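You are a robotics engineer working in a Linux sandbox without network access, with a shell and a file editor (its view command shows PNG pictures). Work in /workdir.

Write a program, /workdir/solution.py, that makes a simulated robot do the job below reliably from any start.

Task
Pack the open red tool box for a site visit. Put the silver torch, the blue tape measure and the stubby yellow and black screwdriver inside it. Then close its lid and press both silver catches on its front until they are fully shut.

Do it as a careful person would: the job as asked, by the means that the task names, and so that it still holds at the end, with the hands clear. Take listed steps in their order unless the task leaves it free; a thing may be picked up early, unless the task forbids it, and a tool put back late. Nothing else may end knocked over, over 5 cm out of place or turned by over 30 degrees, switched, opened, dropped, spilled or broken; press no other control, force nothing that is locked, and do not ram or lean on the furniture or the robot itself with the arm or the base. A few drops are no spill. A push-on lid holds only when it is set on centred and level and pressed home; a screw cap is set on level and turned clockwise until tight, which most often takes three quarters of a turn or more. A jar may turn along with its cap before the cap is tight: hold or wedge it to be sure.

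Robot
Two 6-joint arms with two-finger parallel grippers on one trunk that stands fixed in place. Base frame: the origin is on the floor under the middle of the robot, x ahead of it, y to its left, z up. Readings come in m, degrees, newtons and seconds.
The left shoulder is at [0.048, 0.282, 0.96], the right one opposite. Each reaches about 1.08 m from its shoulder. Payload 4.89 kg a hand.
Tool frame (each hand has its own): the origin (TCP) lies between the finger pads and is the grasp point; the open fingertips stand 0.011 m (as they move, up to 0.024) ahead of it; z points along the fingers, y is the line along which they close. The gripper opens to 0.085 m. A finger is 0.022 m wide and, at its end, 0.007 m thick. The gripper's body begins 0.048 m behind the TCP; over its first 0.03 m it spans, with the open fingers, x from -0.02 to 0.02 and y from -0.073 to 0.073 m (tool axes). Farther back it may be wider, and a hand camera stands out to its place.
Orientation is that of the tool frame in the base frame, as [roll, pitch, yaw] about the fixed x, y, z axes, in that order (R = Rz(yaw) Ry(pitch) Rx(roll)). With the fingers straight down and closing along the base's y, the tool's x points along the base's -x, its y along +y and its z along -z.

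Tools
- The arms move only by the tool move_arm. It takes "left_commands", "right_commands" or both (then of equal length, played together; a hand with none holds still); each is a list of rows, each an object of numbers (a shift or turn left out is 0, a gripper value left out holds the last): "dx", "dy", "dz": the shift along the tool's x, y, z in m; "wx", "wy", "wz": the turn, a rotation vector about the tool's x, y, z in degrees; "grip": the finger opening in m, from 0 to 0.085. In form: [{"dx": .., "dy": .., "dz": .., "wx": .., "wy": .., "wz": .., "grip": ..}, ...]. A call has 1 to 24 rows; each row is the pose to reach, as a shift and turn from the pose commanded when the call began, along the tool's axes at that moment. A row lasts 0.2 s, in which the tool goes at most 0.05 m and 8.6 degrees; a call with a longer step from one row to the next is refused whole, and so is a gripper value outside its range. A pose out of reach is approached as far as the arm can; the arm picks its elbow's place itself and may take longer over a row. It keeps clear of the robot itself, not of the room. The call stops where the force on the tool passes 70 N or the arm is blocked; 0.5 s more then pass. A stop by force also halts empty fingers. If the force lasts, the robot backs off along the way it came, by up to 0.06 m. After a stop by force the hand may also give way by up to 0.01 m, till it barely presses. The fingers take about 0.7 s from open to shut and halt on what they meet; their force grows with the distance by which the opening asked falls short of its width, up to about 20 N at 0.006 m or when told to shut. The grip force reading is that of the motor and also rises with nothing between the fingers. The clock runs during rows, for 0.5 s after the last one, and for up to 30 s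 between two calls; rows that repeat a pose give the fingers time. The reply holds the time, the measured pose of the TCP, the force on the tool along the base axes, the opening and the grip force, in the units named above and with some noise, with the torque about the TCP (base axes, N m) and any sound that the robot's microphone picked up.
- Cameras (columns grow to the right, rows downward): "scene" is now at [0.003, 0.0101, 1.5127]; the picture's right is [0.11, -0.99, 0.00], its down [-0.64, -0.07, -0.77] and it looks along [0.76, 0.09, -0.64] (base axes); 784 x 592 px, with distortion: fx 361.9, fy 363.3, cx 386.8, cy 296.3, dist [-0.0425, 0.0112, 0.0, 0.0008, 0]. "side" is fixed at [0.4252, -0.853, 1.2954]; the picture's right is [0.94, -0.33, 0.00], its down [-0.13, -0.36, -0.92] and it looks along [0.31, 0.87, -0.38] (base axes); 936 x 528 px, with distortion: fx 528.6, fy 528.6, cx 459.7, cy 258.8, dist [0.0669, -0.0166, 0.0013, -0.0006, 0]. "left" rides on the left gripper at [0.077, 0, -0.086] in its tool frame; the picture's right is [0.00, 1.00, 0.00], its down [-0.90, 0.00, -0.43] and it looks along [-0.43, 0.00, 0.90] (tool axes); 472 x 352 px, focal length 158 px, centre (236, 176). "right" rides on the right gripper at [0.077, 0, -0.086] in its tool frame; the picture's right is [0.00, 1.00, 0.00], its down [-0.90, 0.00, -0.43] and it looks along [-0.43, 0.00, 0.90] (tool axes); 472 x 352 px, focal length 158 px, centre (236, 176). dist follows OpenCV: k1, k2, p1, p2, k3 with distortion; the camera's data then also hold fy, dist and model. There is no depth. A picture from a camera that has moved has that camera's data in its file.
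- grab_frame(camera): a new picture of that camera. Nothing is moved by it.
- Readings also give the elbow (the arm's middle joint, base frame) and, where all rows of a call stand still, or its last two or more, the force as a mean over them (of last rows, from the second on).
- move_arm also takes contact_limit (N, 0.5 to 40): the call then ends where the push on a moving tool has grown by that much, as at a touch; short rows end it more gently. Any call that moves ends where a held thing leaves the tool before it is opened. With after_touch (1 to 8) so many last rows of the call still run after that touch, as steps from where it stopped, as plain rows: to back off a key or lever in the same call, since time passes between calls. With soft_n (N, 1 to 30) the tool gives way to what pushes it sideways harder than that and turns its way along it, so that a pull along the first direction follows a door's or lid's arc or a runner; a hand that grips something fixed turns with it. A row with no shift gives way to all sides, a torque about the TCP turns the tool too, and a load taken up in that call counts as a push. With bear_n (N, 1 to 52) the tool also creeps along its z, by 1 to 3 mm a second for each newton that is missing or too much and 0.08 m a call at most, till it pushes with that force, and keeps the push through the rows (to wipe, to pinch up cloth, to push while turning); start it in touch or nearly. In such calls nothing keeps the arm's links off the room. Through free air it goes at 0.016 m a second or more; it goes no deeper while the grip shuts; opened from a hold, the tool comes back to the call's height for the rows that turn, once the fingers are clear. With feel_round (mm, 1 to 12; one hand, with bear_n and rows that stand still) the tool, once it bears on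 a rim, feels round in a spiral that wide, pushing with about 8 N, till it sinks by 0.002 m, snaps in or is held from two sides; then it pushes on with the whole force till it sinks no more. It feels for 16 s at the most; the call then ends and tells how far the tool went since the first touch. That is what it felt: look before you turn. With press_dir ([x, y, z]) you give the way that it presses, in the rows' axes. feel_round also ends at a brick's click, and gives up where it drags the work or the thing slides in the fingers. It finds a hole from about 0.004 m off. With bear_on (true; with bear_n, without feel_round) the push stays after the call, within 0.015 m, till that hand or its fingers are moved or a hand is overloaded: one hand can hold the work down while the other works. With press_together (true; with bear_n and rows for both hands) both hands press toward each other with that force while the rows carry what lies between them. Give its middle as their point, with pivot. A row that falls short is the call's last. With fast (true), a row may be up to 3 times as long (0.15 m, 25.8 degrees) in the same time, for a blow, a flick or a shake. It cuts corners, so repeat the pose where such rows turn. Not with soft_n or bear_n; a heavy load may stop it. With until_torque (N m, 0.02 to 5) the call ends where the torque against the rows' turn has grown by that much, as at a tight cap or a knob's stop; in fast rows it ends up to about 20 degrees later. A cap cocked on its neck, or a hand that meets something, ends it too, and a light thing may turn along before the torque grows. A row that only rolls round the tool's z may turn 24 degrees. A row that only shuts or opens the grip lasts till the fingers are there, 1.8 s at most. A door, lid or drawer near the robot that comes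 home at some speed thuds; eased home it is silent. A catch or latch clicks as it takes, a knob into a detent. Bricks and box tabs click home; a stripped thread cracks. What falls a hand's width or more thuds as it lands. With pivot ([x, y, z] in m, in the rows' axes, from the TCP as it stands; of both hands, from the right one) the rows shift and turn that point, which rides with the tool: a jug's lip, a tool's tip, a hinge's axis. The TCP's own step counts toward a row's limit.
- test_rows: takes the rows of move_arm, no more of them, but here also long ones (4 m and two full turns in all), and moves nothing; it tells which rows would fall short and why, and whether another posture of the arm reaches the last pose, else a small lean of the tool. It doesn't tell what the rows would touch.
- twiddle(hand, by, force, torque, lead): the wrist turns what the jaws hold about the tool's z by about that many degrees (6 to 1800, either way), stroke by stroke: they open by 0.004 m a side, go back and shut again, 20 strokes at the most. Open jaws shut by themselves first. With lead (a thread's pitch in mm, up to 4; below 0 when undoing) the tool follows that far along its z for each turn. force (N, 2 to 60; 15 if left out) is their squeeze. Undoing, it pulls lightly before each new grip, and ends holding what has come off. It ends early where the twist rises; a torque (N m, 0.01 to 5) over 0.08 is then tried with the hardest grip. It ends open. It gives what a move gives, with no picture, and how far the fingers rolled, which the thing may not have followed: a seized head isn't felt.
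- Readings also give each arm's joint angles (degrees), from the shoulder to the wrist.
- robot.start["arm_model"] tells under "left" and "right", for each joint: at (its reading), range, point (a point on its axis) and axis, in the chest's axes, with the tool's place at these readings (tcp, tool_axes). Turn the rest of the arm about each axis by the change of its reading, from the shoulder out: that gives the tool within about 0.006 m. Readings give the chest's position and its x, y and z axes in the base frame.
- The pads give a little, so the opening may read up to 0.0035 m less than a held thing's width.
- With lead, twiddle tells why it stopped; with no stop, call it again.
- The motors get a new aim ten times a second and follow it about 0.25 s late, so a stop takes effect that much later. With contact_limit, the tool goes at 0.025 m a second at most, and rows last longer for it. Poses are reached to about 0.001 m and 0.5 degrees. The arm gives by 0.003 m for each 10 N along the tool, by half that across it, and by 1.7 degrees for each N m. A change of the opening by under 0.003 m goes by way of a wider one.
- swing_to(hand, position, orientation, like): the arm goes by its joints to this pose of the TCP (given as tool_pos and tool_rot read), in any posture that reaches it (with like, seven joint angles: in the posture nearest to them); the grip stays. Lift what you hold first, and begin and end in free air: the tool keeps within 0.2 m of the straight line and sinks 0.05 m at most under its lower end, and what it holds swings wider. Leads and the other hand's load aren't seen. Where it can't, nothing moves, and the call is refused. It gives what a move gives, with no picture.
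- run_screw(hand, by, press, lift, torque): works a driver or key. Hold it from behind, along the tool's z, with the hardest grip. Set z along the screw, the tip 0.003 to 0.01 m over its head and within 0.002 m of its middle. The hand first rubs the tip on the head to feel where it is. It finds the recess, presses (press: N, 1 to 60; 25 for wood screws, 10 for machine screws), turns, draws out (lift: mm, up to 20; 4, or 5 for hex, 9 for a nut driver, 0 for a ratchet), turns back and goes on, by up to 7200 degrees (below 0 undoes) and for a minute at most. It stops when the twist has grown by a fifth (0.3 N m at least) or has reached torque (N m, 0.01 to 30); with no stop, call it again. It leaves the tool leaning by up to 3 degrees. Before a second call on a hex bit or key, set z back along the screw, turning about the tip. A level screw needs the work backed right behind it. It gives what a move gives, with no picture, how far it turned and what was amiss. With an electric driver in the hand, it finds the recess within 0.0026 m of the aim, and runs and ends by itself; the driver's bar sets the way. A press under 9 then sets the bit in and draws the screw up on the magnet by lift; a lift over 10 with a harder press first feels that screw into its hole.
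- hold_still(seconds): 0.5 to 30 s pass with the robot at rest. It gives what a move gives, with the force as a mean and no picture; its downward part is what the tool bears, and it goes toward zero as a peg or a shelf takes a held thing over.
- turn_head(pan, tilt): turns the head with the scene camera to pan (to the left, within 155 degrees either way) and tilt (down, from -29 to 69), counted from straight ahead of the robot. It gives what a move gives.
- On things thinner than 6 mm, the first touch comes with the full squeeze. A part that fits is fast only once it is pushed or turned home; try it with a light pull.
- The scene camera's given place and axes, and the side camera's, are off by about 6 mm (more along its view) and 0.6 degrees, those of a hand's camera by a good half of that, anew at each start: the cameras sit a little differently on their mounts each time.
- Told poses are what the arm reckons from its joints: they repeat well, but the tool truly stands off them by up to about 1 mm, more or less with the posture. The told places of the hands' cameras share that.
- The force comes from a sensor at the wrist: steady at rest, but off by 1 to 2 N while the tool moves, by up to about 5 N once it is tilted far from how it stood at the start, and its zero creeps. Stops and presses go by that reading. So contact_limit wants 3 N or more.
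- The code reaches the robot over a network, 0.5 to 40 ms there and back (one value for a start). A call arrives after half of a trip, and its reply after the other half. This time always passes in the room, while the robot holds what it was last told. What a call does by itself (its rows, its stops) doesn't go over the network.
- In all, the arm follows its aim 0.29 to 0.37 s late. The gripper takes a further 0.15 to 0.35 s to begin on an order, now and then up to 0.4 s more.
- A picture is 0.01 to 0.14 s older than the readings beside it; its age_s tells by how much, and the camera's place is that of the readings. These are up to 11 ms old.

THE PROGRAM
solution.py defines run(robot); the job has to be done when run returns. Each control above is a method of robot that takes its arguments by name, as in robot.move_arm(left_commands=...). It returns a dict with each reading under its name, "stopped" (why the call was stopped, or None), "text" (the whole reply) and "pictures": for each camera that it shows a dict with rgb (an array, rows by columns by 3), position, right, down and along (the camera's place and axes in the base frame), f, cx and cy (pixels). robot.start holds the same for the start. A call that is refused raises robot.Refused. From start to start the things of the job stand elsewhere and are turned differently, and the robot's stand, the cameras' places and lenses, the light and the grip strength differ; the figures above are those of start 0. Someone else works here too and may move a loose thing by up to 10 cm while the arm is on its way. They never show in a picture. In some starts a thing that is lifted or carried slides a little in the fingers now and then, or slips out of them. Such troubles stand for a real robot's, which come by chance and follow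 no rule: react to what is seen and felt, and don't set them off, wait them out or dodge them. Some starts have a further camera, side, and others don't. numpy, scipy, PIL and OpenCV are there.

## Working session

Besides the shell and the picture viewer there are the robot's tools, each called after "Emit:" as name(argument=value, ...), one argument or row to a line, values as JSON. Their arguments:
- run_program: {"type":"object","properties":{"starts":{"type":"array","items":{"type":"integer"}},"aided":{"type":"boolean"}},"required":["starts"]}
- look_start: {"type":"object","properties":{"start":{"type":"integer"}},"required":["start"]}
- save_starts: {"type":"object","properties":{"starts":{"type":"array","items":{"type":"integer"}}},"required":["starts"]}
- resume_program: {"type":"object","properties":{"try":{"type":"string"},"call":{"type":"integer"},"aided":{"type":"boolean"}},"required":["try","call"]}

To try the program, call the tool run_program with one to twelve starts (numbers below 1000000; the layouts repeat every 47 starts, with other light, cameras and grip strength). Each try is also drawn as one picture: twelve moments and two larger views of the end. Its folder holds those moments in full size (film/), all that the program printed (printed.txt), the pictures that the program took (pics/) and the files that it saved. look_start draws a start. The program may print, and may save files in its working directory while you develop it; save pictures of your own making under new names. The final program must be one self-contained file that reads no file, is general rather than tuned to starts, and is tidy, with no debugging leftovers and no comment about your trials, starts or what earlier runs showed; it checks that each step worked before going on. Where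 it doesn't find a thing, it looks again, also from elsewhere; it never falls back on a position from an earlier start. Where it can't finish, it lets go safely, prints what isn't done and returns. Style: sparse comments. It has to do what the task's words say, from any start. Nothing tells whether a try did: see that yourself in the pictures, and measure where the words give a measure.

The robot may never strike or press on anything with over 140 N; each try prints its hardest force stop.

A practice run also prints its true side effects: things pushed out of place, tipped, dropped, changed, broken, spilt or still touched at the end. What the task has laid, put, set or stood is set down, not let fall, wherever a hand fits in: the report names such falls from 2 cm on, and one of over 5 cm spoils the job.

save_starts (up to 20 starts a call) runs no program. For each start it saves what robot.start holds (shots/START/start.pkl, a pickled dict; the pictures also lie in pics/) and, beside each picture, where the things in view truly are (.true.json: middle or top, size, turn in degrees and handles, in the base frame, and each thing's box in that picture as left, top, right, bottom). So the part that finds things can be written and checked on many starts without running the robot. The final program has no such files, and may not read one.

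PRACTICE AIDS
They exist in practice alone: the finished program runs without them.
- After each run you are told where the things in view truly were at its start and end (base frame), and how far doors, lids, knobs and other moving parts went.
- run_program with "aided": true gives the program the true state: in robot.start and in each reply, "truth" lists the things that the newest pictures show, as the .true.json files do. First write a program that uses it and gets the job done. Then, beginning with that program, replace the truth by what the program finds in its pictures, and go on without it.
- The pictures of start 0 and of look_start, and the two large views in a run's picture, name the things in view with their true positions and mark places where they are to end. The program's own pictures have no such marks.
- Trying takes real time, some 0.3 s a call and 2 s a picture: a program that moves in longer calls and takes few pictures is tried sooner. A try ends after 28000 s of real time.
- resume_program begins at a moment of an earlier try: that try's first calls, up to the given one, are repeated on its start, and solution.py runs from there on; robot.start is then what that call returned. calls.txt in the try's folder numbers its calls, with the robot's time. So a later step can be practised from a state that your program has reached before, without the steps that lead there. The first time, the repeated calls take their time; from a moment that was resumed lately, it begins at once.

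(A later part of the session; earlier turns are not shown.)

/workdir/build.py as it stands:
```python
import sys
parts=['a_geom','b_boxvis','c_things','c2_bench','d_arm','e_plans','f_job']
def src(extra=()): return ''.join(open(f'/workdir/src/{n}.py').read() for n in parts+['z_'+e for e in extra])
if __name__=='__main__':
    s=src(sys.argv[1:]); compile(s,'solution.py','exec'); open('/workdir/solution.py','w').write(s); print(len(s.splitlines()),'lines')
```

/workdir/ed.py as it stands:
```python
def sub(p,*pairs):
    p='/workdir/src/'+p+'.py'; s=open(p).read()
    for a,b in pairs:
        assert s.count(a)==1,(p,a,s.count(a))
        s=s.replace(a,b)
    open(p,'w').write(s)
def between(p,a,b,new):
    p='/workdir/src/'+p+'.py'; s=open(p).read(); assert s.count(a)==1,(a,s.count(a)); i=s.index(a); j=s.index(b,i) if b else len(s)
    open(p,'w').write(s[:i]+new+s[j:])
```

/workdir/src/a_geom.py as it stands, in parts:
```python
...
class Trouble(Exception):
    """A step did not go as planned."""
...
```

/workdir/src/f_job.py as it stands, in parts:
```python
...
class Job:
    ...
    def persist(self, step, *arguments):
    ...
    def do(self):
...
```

```bash
cd /workdir && cat tfit.py; cat tfit2.py; cat src/c_things.py src/c2_bench.py
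```

```text
from lib import *
import lib
cnt=[]
_f=lib.fit_box
def fb(*a):
    r=_f(*a); cnt.append('.' if r else 'x'); return r
lib.fit_box=fb
def perturb(pic,e):
    pic=dict(pic); A=np.column_stack([pic[k] for k in ('right','down','along')]); pic['position']=pic['position']+A@e[:3]
    A=A@Rotation.from_rotvec(e[3:],degrees=True).as_matrix()
    for k,c in zip(('right','down','along'),A.T): pic[k]=c
    return pic
K=float(os.environ.get('K',0))
for a in sys.argv[1:]:
    rng=np.random.default_rng(len(a)+int(a.split('start')[-1])); E={n:K*rng.normal(0,1,6)*([0.004,0.004,0.007,.6,.6,.6] if n=='scene' else [0.002]*3+[.25]*3) for n in CAMERAS}; cnt.clear(); errs=[]; mv=0
    if a.isdigit():
        j,V=start_job(int(a)); tb=j.box; j.box=None; B=np.vstack([x.body() for x in j.arms])
        j.find_box([View(v.name,perturb(v.picture,E[v.name]),j.mounts,B) for v in V]); d=j.box.pose-tb.pose
        print(a,''.join(cnt),round(np.hypot(*d[:2])*1e3),round((d[2]+180)%360-180,1),end=' | ',flush=True); continue
    M=run_data(a); j,_=start_job(0); j.box=None; i=0
    while i<len(M):
        w=M[i]['who']; n=4 if 'close_views' in w else 2 if 'check_box' in w else 3 if 'survey' in w else 0
        if not n: i+=1; continue
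        G=M[i:i+n]; i+=n
        if j.box: j.box=ToolBox(j.box.pose,G[0]['box'][1])
        mv+=j.find_box([View(m['cam'],perturb(load(m['file']),E[m['cam']]),j.mounts,m['balls']) for m in G])
        errs.append(round(np.hypot(*(j.box.pose-true_box(G[-1]['truth']))[:2])*1e3))
    print(a,''.join(cnt),'moved',mv-1,*errs,flush=True)
from lib import *
np.set_printoptions(precision=1)
ims=[]
for a in sys.argv[1:]:
    run,I=a.split(':'); M=run_data(run); mo=Mounts(); I=[int(x)-1 for x in I.split(',')]; V=[mview(M[i],mo) for i in I]; m=M[I[-1]]
    lid=m['box'][1] if m['box'] else 105; tb=ToolBox(true_box(m['truth']),lid)
    src=build.src(); k=src.index('def fit_box'); exec(src[k:src.index('# -----',k)].replace('        return None\n','        print("REJ")\n    print([(len(c),int((~c).sum())) for c in close])\n'))
    val,b0=search_box(V,lid,tb.pose[2]); b=fit_box(V,b0,mo,(9,6,4,3)); print(a,val,(b0.pose-tb.pose)*(1e3,1e3,1),(b.pose-tb.pose)*(1e3,1e3,1),mo.error*np.tile([1e3]*3+[1]*3,3))
    for v in V:
        im=v.rgb[:,:,::-1].copy(); im[v.open<1]*=0.5; c=v.project(b.origin+0.15*UP); k=2 if v.name=='scene' else 1.3; c=np.clip(c,200/k,v.size-200/k); o=c*k-(200,200)
        im=cv2.warpAffine(im.astype(np.uint8),np.array([[k,0,-o[0]],[0,k,-o[1]]]),(400,400),flags=2)
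        p,seen,n=red_edges(v,b,3); r=np.abs(((v.project(b.to_world(p))-seen)*n).sum(1))
        for q in v.project(outline(b,v.place()[0])[0])*k-o: cv2.circle(im,tuple(int(x) for x in q),1,(255,0,0),-1)
        for q,e in zip(seen*k-o,r): cv2.circle(im,tuple(int(x) for x in q),1+int(e>1.3),(0,255,255 if e>1.3 else 0),-1)
        ims.append(im)
mont(ims,'v/a.jpg',4)
# ---------------------------------------------------------------- the loose things

def round_part(z, *profile):
    """Corners of a body that is round about x, from pairs of x and radius."""
    return np.array([(x, r * cos(a), z + r * sin(a)) for x, r in profile for a in range(0, 360, 30)])


def reel(near, far, radius):
    return round_part(0.034, (near, radius), (far, radius))[:, [1, 0, 2]]


# In a thing's own frame x runs along it and z up from the bench.
# hold: where it is best gripped; spare: how far the grip may shift for want of room; width: between the fingers;
# roll: how far the hand may lean round x; balls: rows of x, y, z, radius that enclose it;
# parts: its colours, each with the corners of a convex body.
Shape = namedtuple("Shape", "name height hold spare width roll balls parts")
TORCH = Shape("torch", 0.04, (0, 0, 0.018), (-0.05, 0, 0.016), 0.029, 22,
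              [(x * end, 0, z, r) for end in (-1, 1)
               for x, z, r in ((0.012, 0.017, 0.018), (0.037, 0.02, 0.022), (0.066, 0.022, 0.026))],
              [("silver", round_part(0.018, (-0.083, 0.013), (0.025, 0.014))),
               ("silver", round_part(0.022, (0.025, 0.014), (0.045, 0.021), (0.083, 0.021)))])
TAPE = Shape("tape measure", 0.067, (0, 0, 0.04), (0, 0, 0.058), 0.032, 8,
             [(x, 0, z, 0.026) for x in (-0.017, 0.017) for z in (0.02, 0.047)],
             [("dark", np.vstack([reel(-0.016, 0.016, 0.033), grid((-0.03, 0.03), (-0.014, 0.014), [0.002])])),
              ("blue", reel(-0.018, -0.016, 0.022)), ("blue", reel(0.016, 0.018, 0.022)),
              ("blue", np.array([(x, y, z) for x, z in ((0.013, 0.066), (0.028, 0.056)) for y in (-0.008, 0.008)]))])
TAPE_FLAT = Shape("tape measure", 0.036, (0, 0, 0.018), (0, 0, 0.026), 0.067, 8,
                  [(x, y, 0.02, 0.026) for x in (-0.017, 0.017) for y in (-0.014, 0.014)],
                  [(colour, corners[:, [0, 2, 1]] + (0, -0.034, 0.018)) for colour, corners in TAPE.parts])
DRIVER = Shape("screwdriver", 0.033, (-0.023, 0, 0.0165), (-0.033, 0, 0.0165), 0.035, 22,
               [(-0.031, 0, 0.017, 0.02), (-0.012, 0, 0.017, 0.02), (0.018, 0, 0.017, 0.008), (0.041, 0, 0.017, 0.008)],
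               [("yellow", round_part(0.017, (-0.047, 0.009), (-0.043, 0.015), (-0.038, 0.017))),
                ("dark", round_part(0.017, (-0.038, 0.017), (-0.024, 0.017), (-0.007, 0.013))),
                ("yellow", round_part(0.016, (-0.007, 0.013), (0.004, 0.013))),
                ("dark", round_part(0.013, (0.025, 0.003), (0.045, 0.003)))])
SHAPES = {TORCH.name: [TORCH], TAPE.name: [TAPE, TAPE_FLAT], DRIVER.name: [DRIVER]}
SURE = 0.33


class Thing(namedtuple("Thing", "shape spot yaw")):
    def blocks(self):
        return [Block(self.spot, turn(UP, self.yaw), corners.min(0), corners.max(0)) for _, corners in self.shape.parts]

    def hold(self):
        return self.spot + turn(UP, self.yaw) @ self.shape.hold

    def stands_out(self, raised):
        """Whether raised points were found all along it."""
        local = (raised - self.spot) @ turn(UP, self.yaw)
        return np.mean([np.sum(np.linalg.norm(local - middle, axis=1) < radius) > 5
                        for *middle, radius in self.shape.balls if radius > 0.01]) > 0.7


def plan_view(low, high, cell, z):
    """A grid of points at height z; rows run along x and columns along y."""
    x, y = np.meshgrid(np.arange(low[0], high[0], cell), np.arange(low[1], high[1], cell), indexing="ij")
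    return np.stack([x, y, np.full(x.shape, z)], -1)


def disc(radius):
    return cv2.getStructuringElement(cv2.MORPH_ELLIPSE, (2 * round(radius) + 1,) * 2)


def blur(image, sigma):
    return cv2.GaussianBlur(image, (0, 0), sigma)


def ramp(values, zero, one):
    return np.clip((values - zero) / (one - zero), 0, 1)


class Colours:
    """How far each pixel of a view shows each colour, and whether what lies low there is in sight."""

    def __init__(self, view, box):
        self.view = view
        rgb = blur(view.rgb, 0.6) + 1
        r, g, b = cv2.split(rgb)
        grey = ramp(b / g, 0.7, 0.85) * ramp(g / r, 0.55, 0.7) * ramp(r / b, 0.6, 0.75) * ramp(g, 30, 55) * view.open
        in_box = cv2.erode(view.cover([box.red_parts()[0].corners()]), disc(3))
        bench = cv2.erode(grey, disc(2)) * (1 - in_box) * (g / 150) ** 2
        centimetre = np.clip(0.01 * view.focal[0] / (view.place()[0][2] - BENCH), 5.5, 10)
        window = (round(12 * centimetre),) * 2
        level = cv2.blur(bench * g, window) / (cv2.blur(bench, window) + 1e-3)
        shine = blur(cv2.dilate(grey * ramp(g / (level + 1), 1.08, 1.25), disc(1.3 * centimetre)), 1)
        mean = (blur(g * grey, 0.3 * centimetre) + 0.1) / (blur(grey, 0.3 * centimetre) + 1e-3)
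        rough = blur(np.abs(np.log(g / mean)) * cv2.erode(grey, disc(1)), 0.2 * centimetre)
        steel = np.where(in_box > 0, ramp(g / r, 0.45, 0.7) * ramp(b / g, 0.7, 0.85) * ramp(g, 60, 100),
                         shine * ramp(rough, 0.018, 0.06))
        white = (np.tensordot(bench, rgb) + 150 * 2000) / (bench.sum() + 2000)
        r, g, b = cv2.split(rgb / white)
        blue = ramp((b - r) / (r + 0.3), 0.12, 0.35)
        lowest = (-np.inf, -np.inf, BENCH + 0.02)
        seen = view.open * (1 - view.cover(np.maximum(part.corners(), lowest) for part in box.solids()))
        self.maps = {"silver": seen * steel * (1 - blue), "blue": seen * blue, "seen": seen,
                     "bare": seen * grey * (1 - steel) * (1 - in_box) * ramp(g, 0.55, 0.7),
                     "dark": seen * (1 - view.red) * (1 - blue) * ramp(np.maximum(r, g), 0.75, 0.45) * ramp(b / r, 0.5, 0.7),
                     "yellow": seen * ramp(b / g, 0.8, 0.6) * ramp(g / r, 0.66, 0.8) * ramp(g, 0.3, 0.45)}

    def at(self, points):
        pixels = self.view.project(points)
        return {key: sample(image, pixels) for key, image in self.maps.items()}


def stencils(thing, eye, points, cell):
    """For each of the thing's colours, masks of where a plan view from eye shows it and of what lies round that."""
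    axes, corner = turn(UP, thing.yaw), points[0, 0]
    names = sorted({colour for colour, _ in thing.shape.parts})
    parts = [(colour, corners @ axes.T + thing.spot - eye) for colour, corners in thing.shape.parts]
    labels = np.zeros(points.shape[:2], np.uint8)
    for colour, rays in sorted(parts, key=lambda part: -np.linalg.norm(part[1].max(0) + part[1].min(0))):
        flat = (eye + rays * (corner[2] - eye[2]) / rays[:, 2:] - corner)[:, 1::-1] / cell
        cv2.fillConvexPoly(labels, cv2.convexHull((flat * 16).astype(np.int32)), 1 + names.index(colour), shift=4)
    near = cv2.dilate(labels, disc(0.009 / cell)) > 0
    return [(colour, np.float32(labels == i), np.float32(near & (labels != i))) for i, colour in enumerate(names, 1)]


def likeness(sums, areas):
    """Colour within the stencils less colour round them. sums: by colour, within or round, showing it or in sight."""
    sums = np.asarray(sums)
    shares = [(within[0] / np.maximum(within[1], 0.7 * area), around[0] / (around[1] + 1))
              for (within, around), area in zip(sums, areas)]
    return np.prod([np.maximum(a - b, 0) for a, b in shares], axis=0) ** (1 / len(areas))


def fit_thing(sights, thing, cell=0.0015):
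    """The best fit near the thing, with its likeness."""
    shape = thing.shape
    reach = max(np.abs(corners).max() for _, corners in shape.parts) + 0.04
    points = plan_view(thing.hold() - reach, thing.hold() + reach, cell, BENCH + shape.height / 2)
    plans = [(sight.view.place()[0], sight.at(points)) for sight in sights]

    def placed(pose):
        return Thing(shape, np.append(pose[:2] - (turn(UP, pose[2]) @ shape.hold)[:2], BENCH), pose[2])

    def score(pose):
        sums = 0
        for eye, maps in plans:
            masks = stencils(placed(pose), eye, points, cell)
            sums += np.array([[[np.vdot(mask, maps[key]) for key in (colour, "seen")] for mask in pair]
                              for colour, *pair in masks])
        return likeness(sums, [within.sum() + 1 for _, within, _ in masks])
    flips = range(0, 360, 60 if shape.name == TAPE.name else 180)
    rough = [climb(score, (*thing.hold()[:2], thing.yaw + flip), (0.004, 0.004, 12), 2) for flip in flips]
    value, pose = climb(score, max(rough, key=lambda fit: fit[0])[1], (0.001, 0.001, 3), 2)
    return value, placed(pose)


def find_things(sights, name, low, high, count=3, cell=0.004):
    """The likeliest poses of the thing between the corners low and high, each with its likeness, best first."""
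    found, border = [], 25
    eye = np.mean([sight.view.place()[0] for sight in sights], axis=0)
    slant = eye - np.append(np.add(low, high) / 2, BENCH)
    for shape in SHAPES[name]:
        points = plan_view(np.subtract(low, border * cell), np.add(high, border * cell), cell, BENCH + shape.height / 2)
        each = [sight.at(points) for sight in sights]
        maps = {key: sum(one[key] for one in each) for key in each[0]}
        patch = points[:2 * border + 1, :2 * border + 1]
        middle = np.append(patch[border, border, :2], BENCH)
        scores, yaws = [], range(0, 360, 15)
        for yaw in yaws:
            masks = stencils(Thing(shape, middle, yaw), middle + slant, patch, cell)
            sums = [[[cv2.matchTemplate(maps[key], mask, cv2.TM_CCORR) for key in (colour, "seen")] for mask in pair]
                    for colour, *pair in masks]
            scores.append(likeness(sums, [within.sum() + 1 for _, within, _ in masks]))
        scores = np.array(scores)
        for _ in range(count):
            k, i, j = np.unravel_index(scores.argmax(), scores.shape)
            if scores[k, i, j] < 0.1:
                break
            scores[:, max(i - 12, 0):i + 13, max(j - 12, 0):j + 13] = 0
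            found.append(fit_thing(sights, Thing(shape, np.append(points[i + border, j + border, :2], BENCH), yaws[k])))
    return sorted(found, key=lambda fit: -fit[0])


# ---------------------------------------------------------------- the bench and what else stands on it

def bench_edge(view):
    """The x at which the light bench top begins."""
    points = plan_view((0.35, -0.7), (0.8, 0.7), 0.004, BENCH)
    level = np.percentile(sample(view.rgb, view.project(points))[..., 2], 60, axis=1)
    return points[8 + np.argmax(np.convolve(level, np.repeat((1, -1), 8), "valid")), 0, 0]


def stereo_points(view, others):
    """Where the view's textured pixels lie, found by laying the other pictures over it at height after height."""
    def detail(v):
        fine = cv2.GaussianBlur(np.sqrt(v.rgb), (0, 0), 0.8)
        return np.clip(fine - cv2.GaussianBlur(fine, (0, 0), 2.5), -0.6, 0.6)

    def energy(image):
        return cv2.GaussianBlur(cv2.transform(image * image, np.ones((1, 3))), (9, 9), 2)

    heights = view.place()[0][2] - 1 / np.arange(0.8, 8, 0.06)
    corners = np.float32(view.centre + grid((-30, 30), (-70, -10)))
    mine, size = detail(view), view.size.tolist()
    texture = energy(mine)
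    chosen = np.nonzero((texture > 0.03) & (view.open > 0))
    costs = np.zeros((len(heights), len(chosen[0])), np.float32)
    for other in others:
        theirs = detail(other) + 3 * (1 - other.open[..., None])
        for cost, z in zip(costs, heights):
            warp = cv2.getPerspectiveTransform(np.float32(other.project(view.on_level(corners, z))), corners)
            unlike = energy(cv2.warpPerspective(theirs, warp, size, borderValue=(3, 3, 3)) - mine)
            cost += np.minimum(unlike[chosen] / texture[chosen], 1)
    best, least = costs.argmin(0), costs.min(0)
    rival = np.where(np.abs(np.arange(len(heights))[:, None] - best) > 5, costs, np.inf).min(0)
    sure = (least < 1.15) & (rival > least + 0.5)
    return view.on_level(np.column_stack(chosen[::-1])[sure], heights[best[sure]])


def raised_points(views, cell=0.006):
    """Points that two of the pictures agree to stand above the bench."""
    clouds = [stereo_points(view, [v for v in views if v is not view]) for view in views]
    eye = views[0].place()[0]
    clouds = [c[(c[:, 2] > BENCH + 0.014) & (np.linalg.norm(c - eye, axis=1) < 0.55)] for c in clouds]
    points = np.vstack([a[cKDTree(b).query(a, k=[8], distance_upper_bound=0.006)[0][:, 0] < 1]
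                        for a, b in itertools.permutations(clouds, 2)])
    return np.unique(np.round(points / cell), axis=0) * cell


def bare_bench(sights, edge, cell=0.004):
    """Gives a function that tells how far points lie inside the bench that some view shows bare."""
    low = np.array([edge + 0.015, -0.55])
    points = plan_view(low, (1.05, 0.55), cell, BENCH)
    bare = cv2.medianBlur(np.uint8(np.max([sight.at(points)["bare"] for sight in sights], axis=0) > 0.5), 5)
    depth = cell * cv2.distanceTransform(np.pad(bare[1:-1, 1:-1], 1), cv2.DIST_L2, 5)
    return lambda spots: sample(depth, (spots[..., :2] - low)[..., ::-1] / cell)
```

```bash
cd /workdir && export OMP_NUM_THREADS=1; python3 - <<'E'
from ed import sub, between
sub('a_geom',('''    """A step did not go as planned."""
''','''    """A step did not go as planned."""


class BoxMoved(Trouble):
    """The plan no longer fits where the box stands."""
'''))
sub('f_job',('raise Trouble("the tool box has moved")','raise BoxMoved("the tool box has moved")'),("(0.006, 0.006, 2)","(0.008, 0.008, 2.5)"))
between('f_job','    def persist(','    def do(','''    def persist(self, step, *arguments):
        setbacks = 0
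        while setbacks < 4:
            try:
                step(*arguments, int(setbacks))
                return True
            except Trouble as trouble:
                print(trouble)
                setbacks += 0.3 if isinstance(trouble, BoxMoved) else 1
        return False

''')
E
python3 build.py dev
```

```text
1502 lines
```

Emit:
run_program(
  starts=[7,26,3,4,6,8,9,11],
  aided=true,
)

```text
start 7: the program ran to its end; ended at 294 s after 136 calls; force stops 0; side effects: none; picture: runs/017_start7/film.png
truly, at the start (base frame, m): torch middle [0.713, -0.242, 0.732], turned -23.0 degrees; tool box middle [0.765, 0.125, 0.777], turned 86.0 degrees; tape measure middle [0.815, -0.452, 0.743], turned -18.0 degrees; stubby screwdriver middle [0.651, 0.605, 0.726], turned 17.0 degrees; tool box lid middle [0.615, 0.137, 0.942], turned to 105.0 degrees (shut 0.0, open 105.0); left tool box catch middle [0.891, -0.005, 0.812], turned to 70.0 degrees (shut 0.0, open 70.0); right tool box catch middle [0.91, 0.235, 0.812], turned to 70.0 degrees (shut 0.0, open 70.0)
truly, at the end (base frame, m): torch middle [0.756, 0.13, 0.736], turned 125.0 degrees; tool box middle [0.765, 0.126, 0.777], turned 86.0 degrees; tape measure middle [0.731, 0.006, 0.747], turned 43.0 degrees; stubby screwdriver middle [0.808, 0.242, 0.73], turned 36.0 degrees; tool box lid middle [0.759, 0.126, 0.859], turned to -0.0 degrees (shut 0.0, open 105.0); left tool box catch middle [0.867, -0.002, 0.843], turned to 0.0 degrees (shut 0.0, open 70.0); right tool box catch middle [0.885, 0.237, 0.843], turned to 0.0 degrees (shut 0.0, open 70.0)
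truly, parts that move: tool box lid turns from 0 (shut) to 105 (open) degrees: 105 at the start, -0 to 105 on the way, -0 at the end; left tool box catch turns from 0 (shut) to 70 (open) degrees: 70 at the start, -0 to 70 on the way, 0 at the end; right tool box catch turns from 0 (shut) to 70 (open) degrees: 70 at the start, 0 to 70 on the way, 0 at the end; vice handle turns from 0 (shut) to -360 (open) degrees: -0.7 at the start, -0.7 to -0.7 on the way, -0.7 at the end; sliding vice jaw slides from -78 (shut) to 32 (open) mm: 0 at the start, 0 to 0 on the way, 0 at the end; spindle collet turns from 0 (shut) to 360 (open) degrees: 0 at the start, 0 to 0 on the way, 0 at the end; emergency stop button slides from 0 (shut) to 8 (open) mm: 0 at the start, 0 to 0 on the way, 0 at the end; speed dial turns from 0 (shut) to 260 (open) degrees: 0 at the start, 0 to 0 on the way, 0 at the end
Done.

start 26: the program ran to its end; ended at 297 s after 131 calls; force stops 0; side effects: none; picture: runs/017_start26/film.png
truly, at the start (base frame, m): torch middle [0.809, -0.254, 0.732], turned 171.0 degrees; tool box middle [0.768, 0.078, 0.777], turned 90.0 degrees; tape measure middle [0.878, -0.434, 0.743], turned 118.0 degrees; stubby screwdriver middle [0.849, 0.517, 0.726], turned -56.0 degrees; tool box lid middle [0.617, 0.078, 0.942], turned to 105.0 degrees (shut 0.0, open 105.0); left tool box catch middle [0.904, -0.042, 0.812], turned to 70.0 degrees (shut 0.0, open 70.0); right tool box catch middle [0.904, 0.198, 0.812], turned to 70.0 degrees (shut 0.0, open 70.0)
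truly, at the end (base frame, m): torch middle [0.77, 0.011, 0.736], turned -74.0 degrees; tool box middle [0.769, 0.083, 0.777], turned 90.0 degrees; tape measure middle [0.732, 0.158, 0.747], turned -67.0 degrees; stubby screwdriver middle [0.799, 0.216, 0.73], turned 42.0 degrees; tool box lid middle [0.763, 0.083, 0.859], turned to -0.0 degrees (shut 0.0, open 105.0); left tool box catch middle [0.88, -0.037, 0.843], turned to 0.0 degrees (shut 0.0, open 70.0); right tool box catch middle [0.88, 0.203, 0.843], turned to 0.0 degrees (shut 0.0, open 70.0)
truly, parts that move: tool box lid turns from 0 (shut) to 105 (open) degrees: 105 at the start, -0 to 105 on the way, -0 at the end; left tool box catch turns from 0 (shut) to 70 (open) degrees: 70 at the start, -0 to 70 on the way, 0 at the end; right tool box catch turns from 0 (shut) to 70 (open) degrees: 70 at the start, -0 to 70 on the way, 0 at the end; vice handle turns from 0 (shut) to -360 (open) degrees: -0.7 at the start, -0.7 to -0.7 on the way, -0.7 at the end; emergency stop button slides from 0 (shut) to 8 (open) mm: 0 at the start, 0 to 0 on the way, 0 at the end; speed dial turns from 0 (shut) to 260 (open) degrees: 0 at the start, 0 to 0 on the way, 0 at the end; run switch turns from 0 (shut) to 70 (open) degrees: 0 at the start, 0 to 0 on the way, 0 at the end; spindle collet turns from 0 (shut) to 360 (open) degrees: 0 at the start, 0 to 0 on the way, 0 at the end
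Done.

start 3: the program ran to its end; ended at 285 s after 137 calls; force stops 0; side effects: none; picture: runs/017_start3/film.png
truly, at the start (base frame, m): torch middle [0.665, -0.245, 0.732], turned -139.0 degrees; tool box middle [0.803, 0.05, 0.777], turned -90.0 degrees; tape measure middle [0.679, -0.461, 0.743], turned 58.0 degrees; stubby screwdriver middle [0.694, 0.501, 0.726], turned -9.0 degrees; tool box lid middle [0.954, 0.05, 0.942], turned to 105.0 degrees (shut 0.0, open 105.0); left tool box catch middle [0.667, 0.17, 0.812], turned to 70.0 degrees (shut 0.0, open 70.0); right tool box catch middle [0.667, -0.07, 0.812], turned to 70.0 degrees (shut 0.0, open 70.0)
truly, at the end (base frame, m): torch middle [0.82, 0.051, 0.736], turned -123.0 degrees; tool box middle [0.803, 0.05, 0.777], turned -90.0 degrees; tape measure middle [0.827, -0.075, 0.747], turned -119.0 degrees; stubby screwdriver middle [0.795, 0.178, 0.73], turned 122.0 degrees; tool box lid middle [0.809, 0.05, 0.859], turned to -0.0 degrees (shut 0.0, open 105.0); left tool box catch middle [0.692, 0.17, 0.843], turned to 0.0 degrees (shut 0.0, open 70.0); right tool box catch middle [0.692, -0.07, 0.843], turned to 0.0 degrees (shut 0.0, open 70.0)
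truly, parts that move: tool box lid turns from 0 (shut) to 105 (open) degrees: 105 at the start, -0 to 105 on the way, -0 at the end; left tool box catch turns from 0 (shut) to 70 (open) degrees: 70 at the start, -0 to 70 on the way, 0 at the end; right tool box catch turns from 0 (shut) to 70 (open) degrees: 70 at the start, -0 to 70 on the way, 0 at the end; vice handle turns from 0 (shut) to -360 (open) degrees: -0.7 at the start, -0.7 to -0.7 on the way, -0.7 at the end; sliding vice jaw slides from -78 (shut) to 32 (open) mm: 0 at the start, 0 to 0 on the way, 0 at the end; spindle collet turns from 0 (shut) to 360 (open) degrees: 0 at the start, 0 to 0 on the way, 0 at the end; emergency stop button slides from 0 (shut) to 8 (open) mm: 0 at the start, 0 to 0 on the way, 0 at the end; speed dial turns from 0 (shut) to 260 (open) degrees: 0 at the start, 0 to 0 on the way, 0 at the end
Done.

start 4: the program ran to its end; ended at 282 s after 129 calls; force stops 0; side effects: none; picture: runs/017_start4/film.png
truly, at the start (base frame, m): torch middle [0.844, -0.432, 0.732], turned -110.0 degrees; tool box middle [0.77, 0.044, 0.777], turned -101.0 degrees; tape measure middle [0.705, -0.278, 0.743], turned -21.0 degrees; stubby screwdriver middle [0.821, 0.481, 0.726], turned 63.0 degrees; tool box lid middle [0.918, 0.017, 0.942], turned to 105.0 degrees (shut 0.0, open 105.0); left tool box catch middle [0.658, 0.187, 0.812], turned to 70.0 degrees (shut 0.0, open 70.0); right tool box catch middle [0.615, -0.049, 0.812], turned to 70.0 degrees (shut 0.0, open 70.0)
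truly, at the end (base frame, m): torch middle [0.78, 0.047, 0.736], turned -71.0 degrees; tool box middle [0.77, 0.044, 0.777], turned -101.0 degrees; tape measure middle [0.747, -0.088, 0.747], turned -68.0 degrees; stubby screwdriver middle [0.831, 0.164, 0.73], turned 36.0 degrees; tool box lid middle [0.776, 0.043, 0.859], turned to -0.0 degrees (shut 0.0, open 105.0); left tool box catch middle [0.683, 0.182, 0.843], turned to 0.0 degrees (shut 0.0, open 70.0); right tool box catch middle [0.639, -0.054, 0.843], turned to 0.0 degrees (shut 0.0, open 70.0)
truly, parts that move: tool box lid turns from 0 (shut) to 105 (open) degrees: 105 at the start, -0 to 105 on the way, -0 at the end; left tool box catch turns from 0 (shut) to 70 (open) degrees: 70 at the start, -0 to 70 on the way, 0 at the end; right tool box catch turns from 0 (shut) to 70 (open) degrees: 70 at the start, -0 to 70 on the way, 0 at the end; vice handle turns from 0 (shut) to -360 (open) degrees: -0.7 at the start, -0.7 to -0.7 on the way, -0.7 at the end; sliding vice jaw slides from -78 (shut) to 32 (open) mm: 0 at the start, 0 to 0 on the way, 0 at the end; emergency stop button slides from 0 (shut) to 8 (open) mm: 0 at the start, 0 to 0 on the way, 0 at the end; speed dial turns from 0 (shut) to 260 (open) degrees: 0 at the start, 0 to 0 on the way, 0 at the end; run switch turns from 0 (shut) to 70 (open) degrees: 0 at the start, 0 to 0 on the way, 0 at the end
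Done.

start 6: the program ran to its end; ended at 299 s after 133 calls; force stops 0; side effects: none; picture: runs/017_start6/film.png
truly, at the start (base frame, m): torch middle [0.813, -0.164, 0.732], turned 79.0 degrees; tool box middle [0.703, 0.18, 0.777], turned -87.0 degrees; tape measure middle [0.804, -0.305, 0.743], turned -150.0 degrees; stubby screwdriver middle [0.772, 0.52, 0.726], turned -134.0 degrees; tool box lid middle [0.854, 0.187, 0.942], turned to 105.0 degrees (shut 0.0, open 105.0); left tool box catch middle [0.562, 0.293, 0.812], turned to 70.0 degrees (shut 0.0, open 70.0); right tool box catch middle [0.573, 0.053, 0.812], turned to 70.0 degrees (shut 0.0, open 70.0)
truly, at the end (base frame, m): torch middle [0.713, 0.184, 0.736], turned 64.0 degrees; tool box middle [0.703, 0.18, 0.777], turned -87.0 degrees; tape measure middle [0.737, 0.052, 0.747], turned -37.0 degrees; stubby screwdriver middle [0.671, 0.312, 0.73], turned 134.0 degrees; tool box lid middle [0.709, 0.18, 0.859], turned to -0.0 degrees (shut 0.0, open 105.0); left tool box catch middle [0.586, 0.294, 0.843], turned to 0.0 degrees (shut 0.0, open 70.0); right tool box catch middle [0.598, 0.055, 0.843], turned to 0.0 degrees (shut 0.0, open 70.0)
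truly, parts that move: tool box lid turns from 0 (shut) to 105 (open) degrees: 105 at the start, -0 to 105 on the way, -0 at the end; left tool box catch turns from 0 (shut) to 70 (open) degrees: 70 at the start, -0 to 70 on the way, 0 at the end; right tool box catch turns from 0 (shut) to 70 (open) degrees: 70 at the start, -0 to 70 on the way, 0 at the end; vice handle turns from 0 (shut) to -360 (open) degrees: -0.7 at the start, -0.7 to -0.7 on the way, -0.7 at the end; sliding vice jaw slides from -78 (shut) to 32 (open) mm: 0 at the start, 0 to 0 on the way, 0 at the end; emergency stop button slides from 0 (shut) to 8 (open) mm: 0 at the start, 0 to 0 on the way, 0 at the end; speed dial turns from 0 (shut) to 260 (open) degrees: 0 at the start, 0 to 0 on the way, 0 at the end; run switch turns from 0 (shut) to 70 (open) degrees: 0 at the start, 0 to 0 on the way, 0 at the end
Done.

start 8: the program ran to its end; ended at 296 s after 132 calls; force stops 0; side effects: none; picture: runs/017_start8/film.png
truly, at the start (base frame, m): torch middle [0.651, -0.215, 0.732], turned -62.0 degrees; tool box middle [0.762, 0.11, 0.777], turned -153.0 degrees; tape measure middle [0.821, -0.432, 0.743], turned -97.0 degrees; stubby screwdriver middle [0.685, 0.481, 0.726], turned 7.0 degrees; tool box lid middle [0.831, -0.024, 0.942], turned to 105.0 degrees (shut 0.0, open 105.0); left tool box catch middle [0.806, 0.286, 0.812], turned to 70.0 degrees (shut 0.0, open 70.0); right tool box catch middle [0.593, 0.175, 0.812], turned to 70.0 degrees (shut 0.0, open 70.0)
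truly, at the end (base frame, m): torch middle [0.769, 0.095, 0.736], turned -180.0 degrees; tool box middle [0.762, 0.11, 0.777], turned -153.0 degrees; tape measure middle [0.675, 0.017, 0.747], turned -88.0 degrees; stubby screwdriver middle [0.865, 0.191, 0.73], turned 64.0 degrees; tool box lid middle [0.765, 0.105, 0.859], turned to -0.0 degrees (shut 0.0, open 105.0); left tool box catch middle [0.817, 0.264, 0.843], turned to 0.0 degrees (shut 0.0, open 70.0); right tool box catch middle [0.604, 0.153, 0.843], turned to 0.0 degrees (shut 0.0, open 70.0)
truly, parts that move: tool box lid turns from 0 (shut) to 105 (open) degrees: 105 at the start, -0 to 105 on the way, -0 at the end; left tool box catch turns from 0 (shut) to 70 (open) degrees: 70 at the start, -0 to 70 on the way, 0 at the end; right tool box catch turns from 0 (shut) to 70 (open) degrees: 70 at the start, -0 to 70 on the way, 0 at the end; sliding vice jaw slides from -78 (shut) to 32 (open) mm: 0 at the start, 0 to 0 on the way, 0 at the end; vice handle turns from 0 (shut) to -360 (open) degrees: -0.7 at the start, -0.7 to -0.7 on the way, -0.7 at the end; emergency stop button slides from 0 (shut) to 8 (open) mm: 0 at the start, 0 to 0 on the way, 0 at the end; speed dial turns from 0 (shut) to 260 (open) degrees: 0 at the start, 0 to 0 on the way, 0 at the end; run switch turns from 0 (shut) to 70 (open) degrees: 0 at the start, 0 to 0 on the way, 0 at the end
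Done.

start 9: the program ran to its end; ended at 440 s after 206 calls; force stops 0; side effects: none; picture: runs/017_start9/film.png
truly, at the start (base frame, m): torch middle [0.701, -0.165, 0.732], turned -157.0 degrees; tool box middle [0.747, 0.049, 0.777], turned 176.0 degrees; tape measure middle [0.78, -0.409, 0.743], turned -171.0 degrees; stubby screwdriver middle [0.715, 0.647, 0.726], turned 62.0 degrees; tool box lid middle [0.736, -0.102, 0.942], turned to 105.0 degrees (shut 0.0, open 105.0); left tool box catch middle [0.876, 0.176, 0.812], turned to 70.0 degrees (shut 0.0, open 70.0); right tool box catch middle [0.637, 0.193, 0.812], turned to 70.0 degrees (shut 0.0, open 70.0)
truly, at the end (base frame, m): torch middle [0.749, 0.046, 0.736], turned -161.0 degrees; tool box middle [0.746, 0.049, 0.777], turned 176.0 degrees; tape measure middle [0.874, 0.013, 0.747], turned -51.0 degrees; stubby screwdriver middle [0.613, 0.089, 0.73], turned 130.0 degrees; tool box lid middle [0.746, 0.043, 0.859], turned to -0.0 degrees (shut 0.0, open 105.0); left tool box catch middle [0.874, 0.151, 0.843], turned to 0.0 degrees (shut 0.0, open 70.0); right tool box catch middle [0.635, 0.169, 0.843], turned to 0.0 degrees (shut 0.0, open 70.0)
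truly, parts that move: tool box lid turns from 0 (shut) to 105 (open) degrees: 105 at the start, -0 to 105 on the way, -0 at the end; left tool box catch turns from 0 (shut) to 70 (open) degrees: 70 at the start, -0 to 70 on the way, 0 at the end; right tool box catch turns from 0 (shut) to 70 (open) degrees: 70 at the start, -0 to 70 on the way, 0 at the end; vice handle turns from 0 (shut) to -360 (open) degrees: -0.7 at the start, -0.7 to -0.7 on the way, -0.7 at the end; spindle collet turns from 0 (shut) to 360 (open) degrees: 0 at the start, 0 to 0 on the way, 0 at the end; sliding vice jaw slides from -78 (shut) to 32 (open) mm: 0 at the start, 0 to 0 on the way, 0 at the end; emergency stop button slides from 0 (shut) to 8 (open) mm: 0 at the start, 0 to 0 on the way, 0 at the end; speed dial turns from 0 (shut) to 260 (open) degrees: 0 at the start, 0 to 0 on the way, 0 at the end
the grip missed the screwdriver
Done.

start 11: the program ran to its end; ended at 319 s after 149 calls; force stops 0; side effects: none; picture: runs/017_start11/film.png
truly, at the start (base frame, m): torch middle [0.831, -0.259, 0.732], turned -5.0 degrees; tool box middle [0.807, -0.003, 0.777], turned -9.0 degrees; tape measure middle [0.88, -0.45, 0.743], turned -92.0 degrees; stubby screwdriver middle [0.851, 0.398, 0.726], turned -132.0 degrees; tool box lid middle [0.83, 0.146, 0.942], turned to 105.0 degrees (shut 0.0, open 105.0); left tool box catch middle [0.667, -0.119, 0.812], turned to 70.0 degrees (shut 0.0, open 70.0); right tool box catch middle [0.904, -0.156, 0.812], turned to 70.0 degrees (shut 0.0, open 70.0)
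truly, at the end (base frame, m): torch middle [0.822, 0.022, 0.736], turned 14.0 degrees; tool box middle [0.807, -0.003, 0.777], turned -9.0 degrees; tape measure middle [0.936, -0.032, 0.747], turned -30.0 degrees; stubby screwdriver middle [0.692, 0.048, 0.73], turned -57.0 degrees; tool box lid middle [0.808, 0.003, 0.859], turned to -0.0 degrees (shut 0.0, open 105.0); left tool box catch middle [0.671, -0.094, 0.843], turned to 0.0 degrees (shut 0.0, open 70.0); right tool box catch middle [0.908, -0.131, 0.843], turned to 0.0 degrees (shut 0.0, open 70.0)
truly, parts that move: tool box lid turns from 0 (shut) to 105 (open) degrees: 105 at the start, -0 to 105 on the way, -0 at the end; left tool box catch turns from 0 (shut) to 70 (open) degrees: 70 at the start, -0 to 70 on the way, 0 at the end; right tool box catch turns from 0 (shut) to 70 (open) degrees: 70 at the start, -0 to 70 on the way, 0 at the end; vice handle turns from 0 (shut) to -360 (open) degrees: -0.7 at the start, -0.7 to -0.7 on the way, -0.7 at the end; sliding vice jaw slides from -78 (shut) to 32 (open) mm: 0 at the start, 0 to 0 on the way, 0 at the end; emergency stop button slides from 0 (shut) to 8 (open) mm: 0 at the start, 0 to 0 on the way, 0 at the end; speed dial turns from 0 (shut) to 260 (open) degrees: 0 at the start, 0 to 0 on the way, 0 at the end; run switch turns from 0 (shut) to 70 (open) degrees: 0 at the start, 0 to 0 on the way, 0 at the end
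the grip missed the torch
Done.
```

```bash
cd /workdir && cat > sumlog.py <<'E'
import sys,re,glob
for d in sorted(sum((glob.glob(f'runs/{a}*') for a in sys.argv[1:]),[])):
    L=open(d+'/log.txt').read().splitlines()
    errs=[]; ev=[]; plans=[]; last=None; sec=''; finds=[]
    for l in L:
        w=l.split()
        if w[1]=='==': sec=(w[2]+' '+w[3])[:12]
        if w[1]=='box' and 'err [' in l:
            e=[float(x) for x in l.split('err [')[1].split(']')[0].split()]; errs.append(round((e[0]**2+e[1]**2)**.5))
        if w[1].startswith('plan_') and w[1]!='plan_vantage':
            if last==w[1] and (w[1]!='plan_press' or w[2]=='right'): plans[-1]=(plans[-1][0],min(plans[-1][1],float(w[3])),plans[-1][2]+1)
            else: plans.append((w[1][5:7],float(w[3]),1))
        if w[1]!='find' and w[1]!='mv' and w[1]!='route': last=w[1]
        if w[1]=='mv':
            F=[float(x) for x in l.split('F [')[1].split(']')[0].split(',')]
            if 'thud' in l: ev.append(f'thud@{sec}')
            if max(map(abs,F))>8: ev.append(f'F{max(map(abs,F)):.0f}@{sec}')
            if 'stopped' in l and 'changed by' not in l: ev.append(l.split('hand):')[-1][:40]+'@'+sec)
        if w[1]=='TROUBLE': ev.append(' '.join(w[2:]))
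    print(d[5:],'boxerr',max(errs[1:]),errs[-4:],' '.join(f'{a}{c:.0f}'+'*'*(n>2) for a,c,n in plans),ev)
E
python3 sumlog.py 017
```

```text
017_start11 boxerr 3 [3, 1, 2, 1] tr0 tr0 tr1 tr6 li0 pr0 pi0 pr0 pr0 pi0 pr0 ['the grip missed the torch']
017_start26 boxerr 3 [2, 1, 2, 2] tr1 tr8* tr4 li2 pr3 pi1 pr4 pr4 pi2 pr4 []
017_start3 boxerr 4 [4, 3, 3, 3] tr0 tr1 tr0 li3 pr0 pi0 pr0 pr0 pi0 pr0 []
017_start4 boxerr 3 [0, 1, 1, 1] tr0 tr1 tr0 li2 pr0 pi0 pr0 pr0 pi0 pr0 []
017_start6 boxerr 1 [1, 1, 1, 1] tr0 tr0 tr1 li1 pr0 pi0 pr0 pr0 pi0 pr0 []
017_start7 boxerr 5 [3, 2, 2, 2] tr1 tr0 tr3 li3 pr120 pi0 pr12 pr3 pi2 pr3 []
017_start8 boxerr 3 [2, 1, 2, 1] tr5 tr3 tr0 li0 pr0 pi0 pr0 pr0 pi0 pr0 []
017_start9 boxerr 3 [1, 1, 1, 0] tr0* tr0 tr0* tr1 tr2 tr2 li0 pr0 pi0 pr0 pr0 pi0 pr0 ['the grip missed the screwdriver']
```

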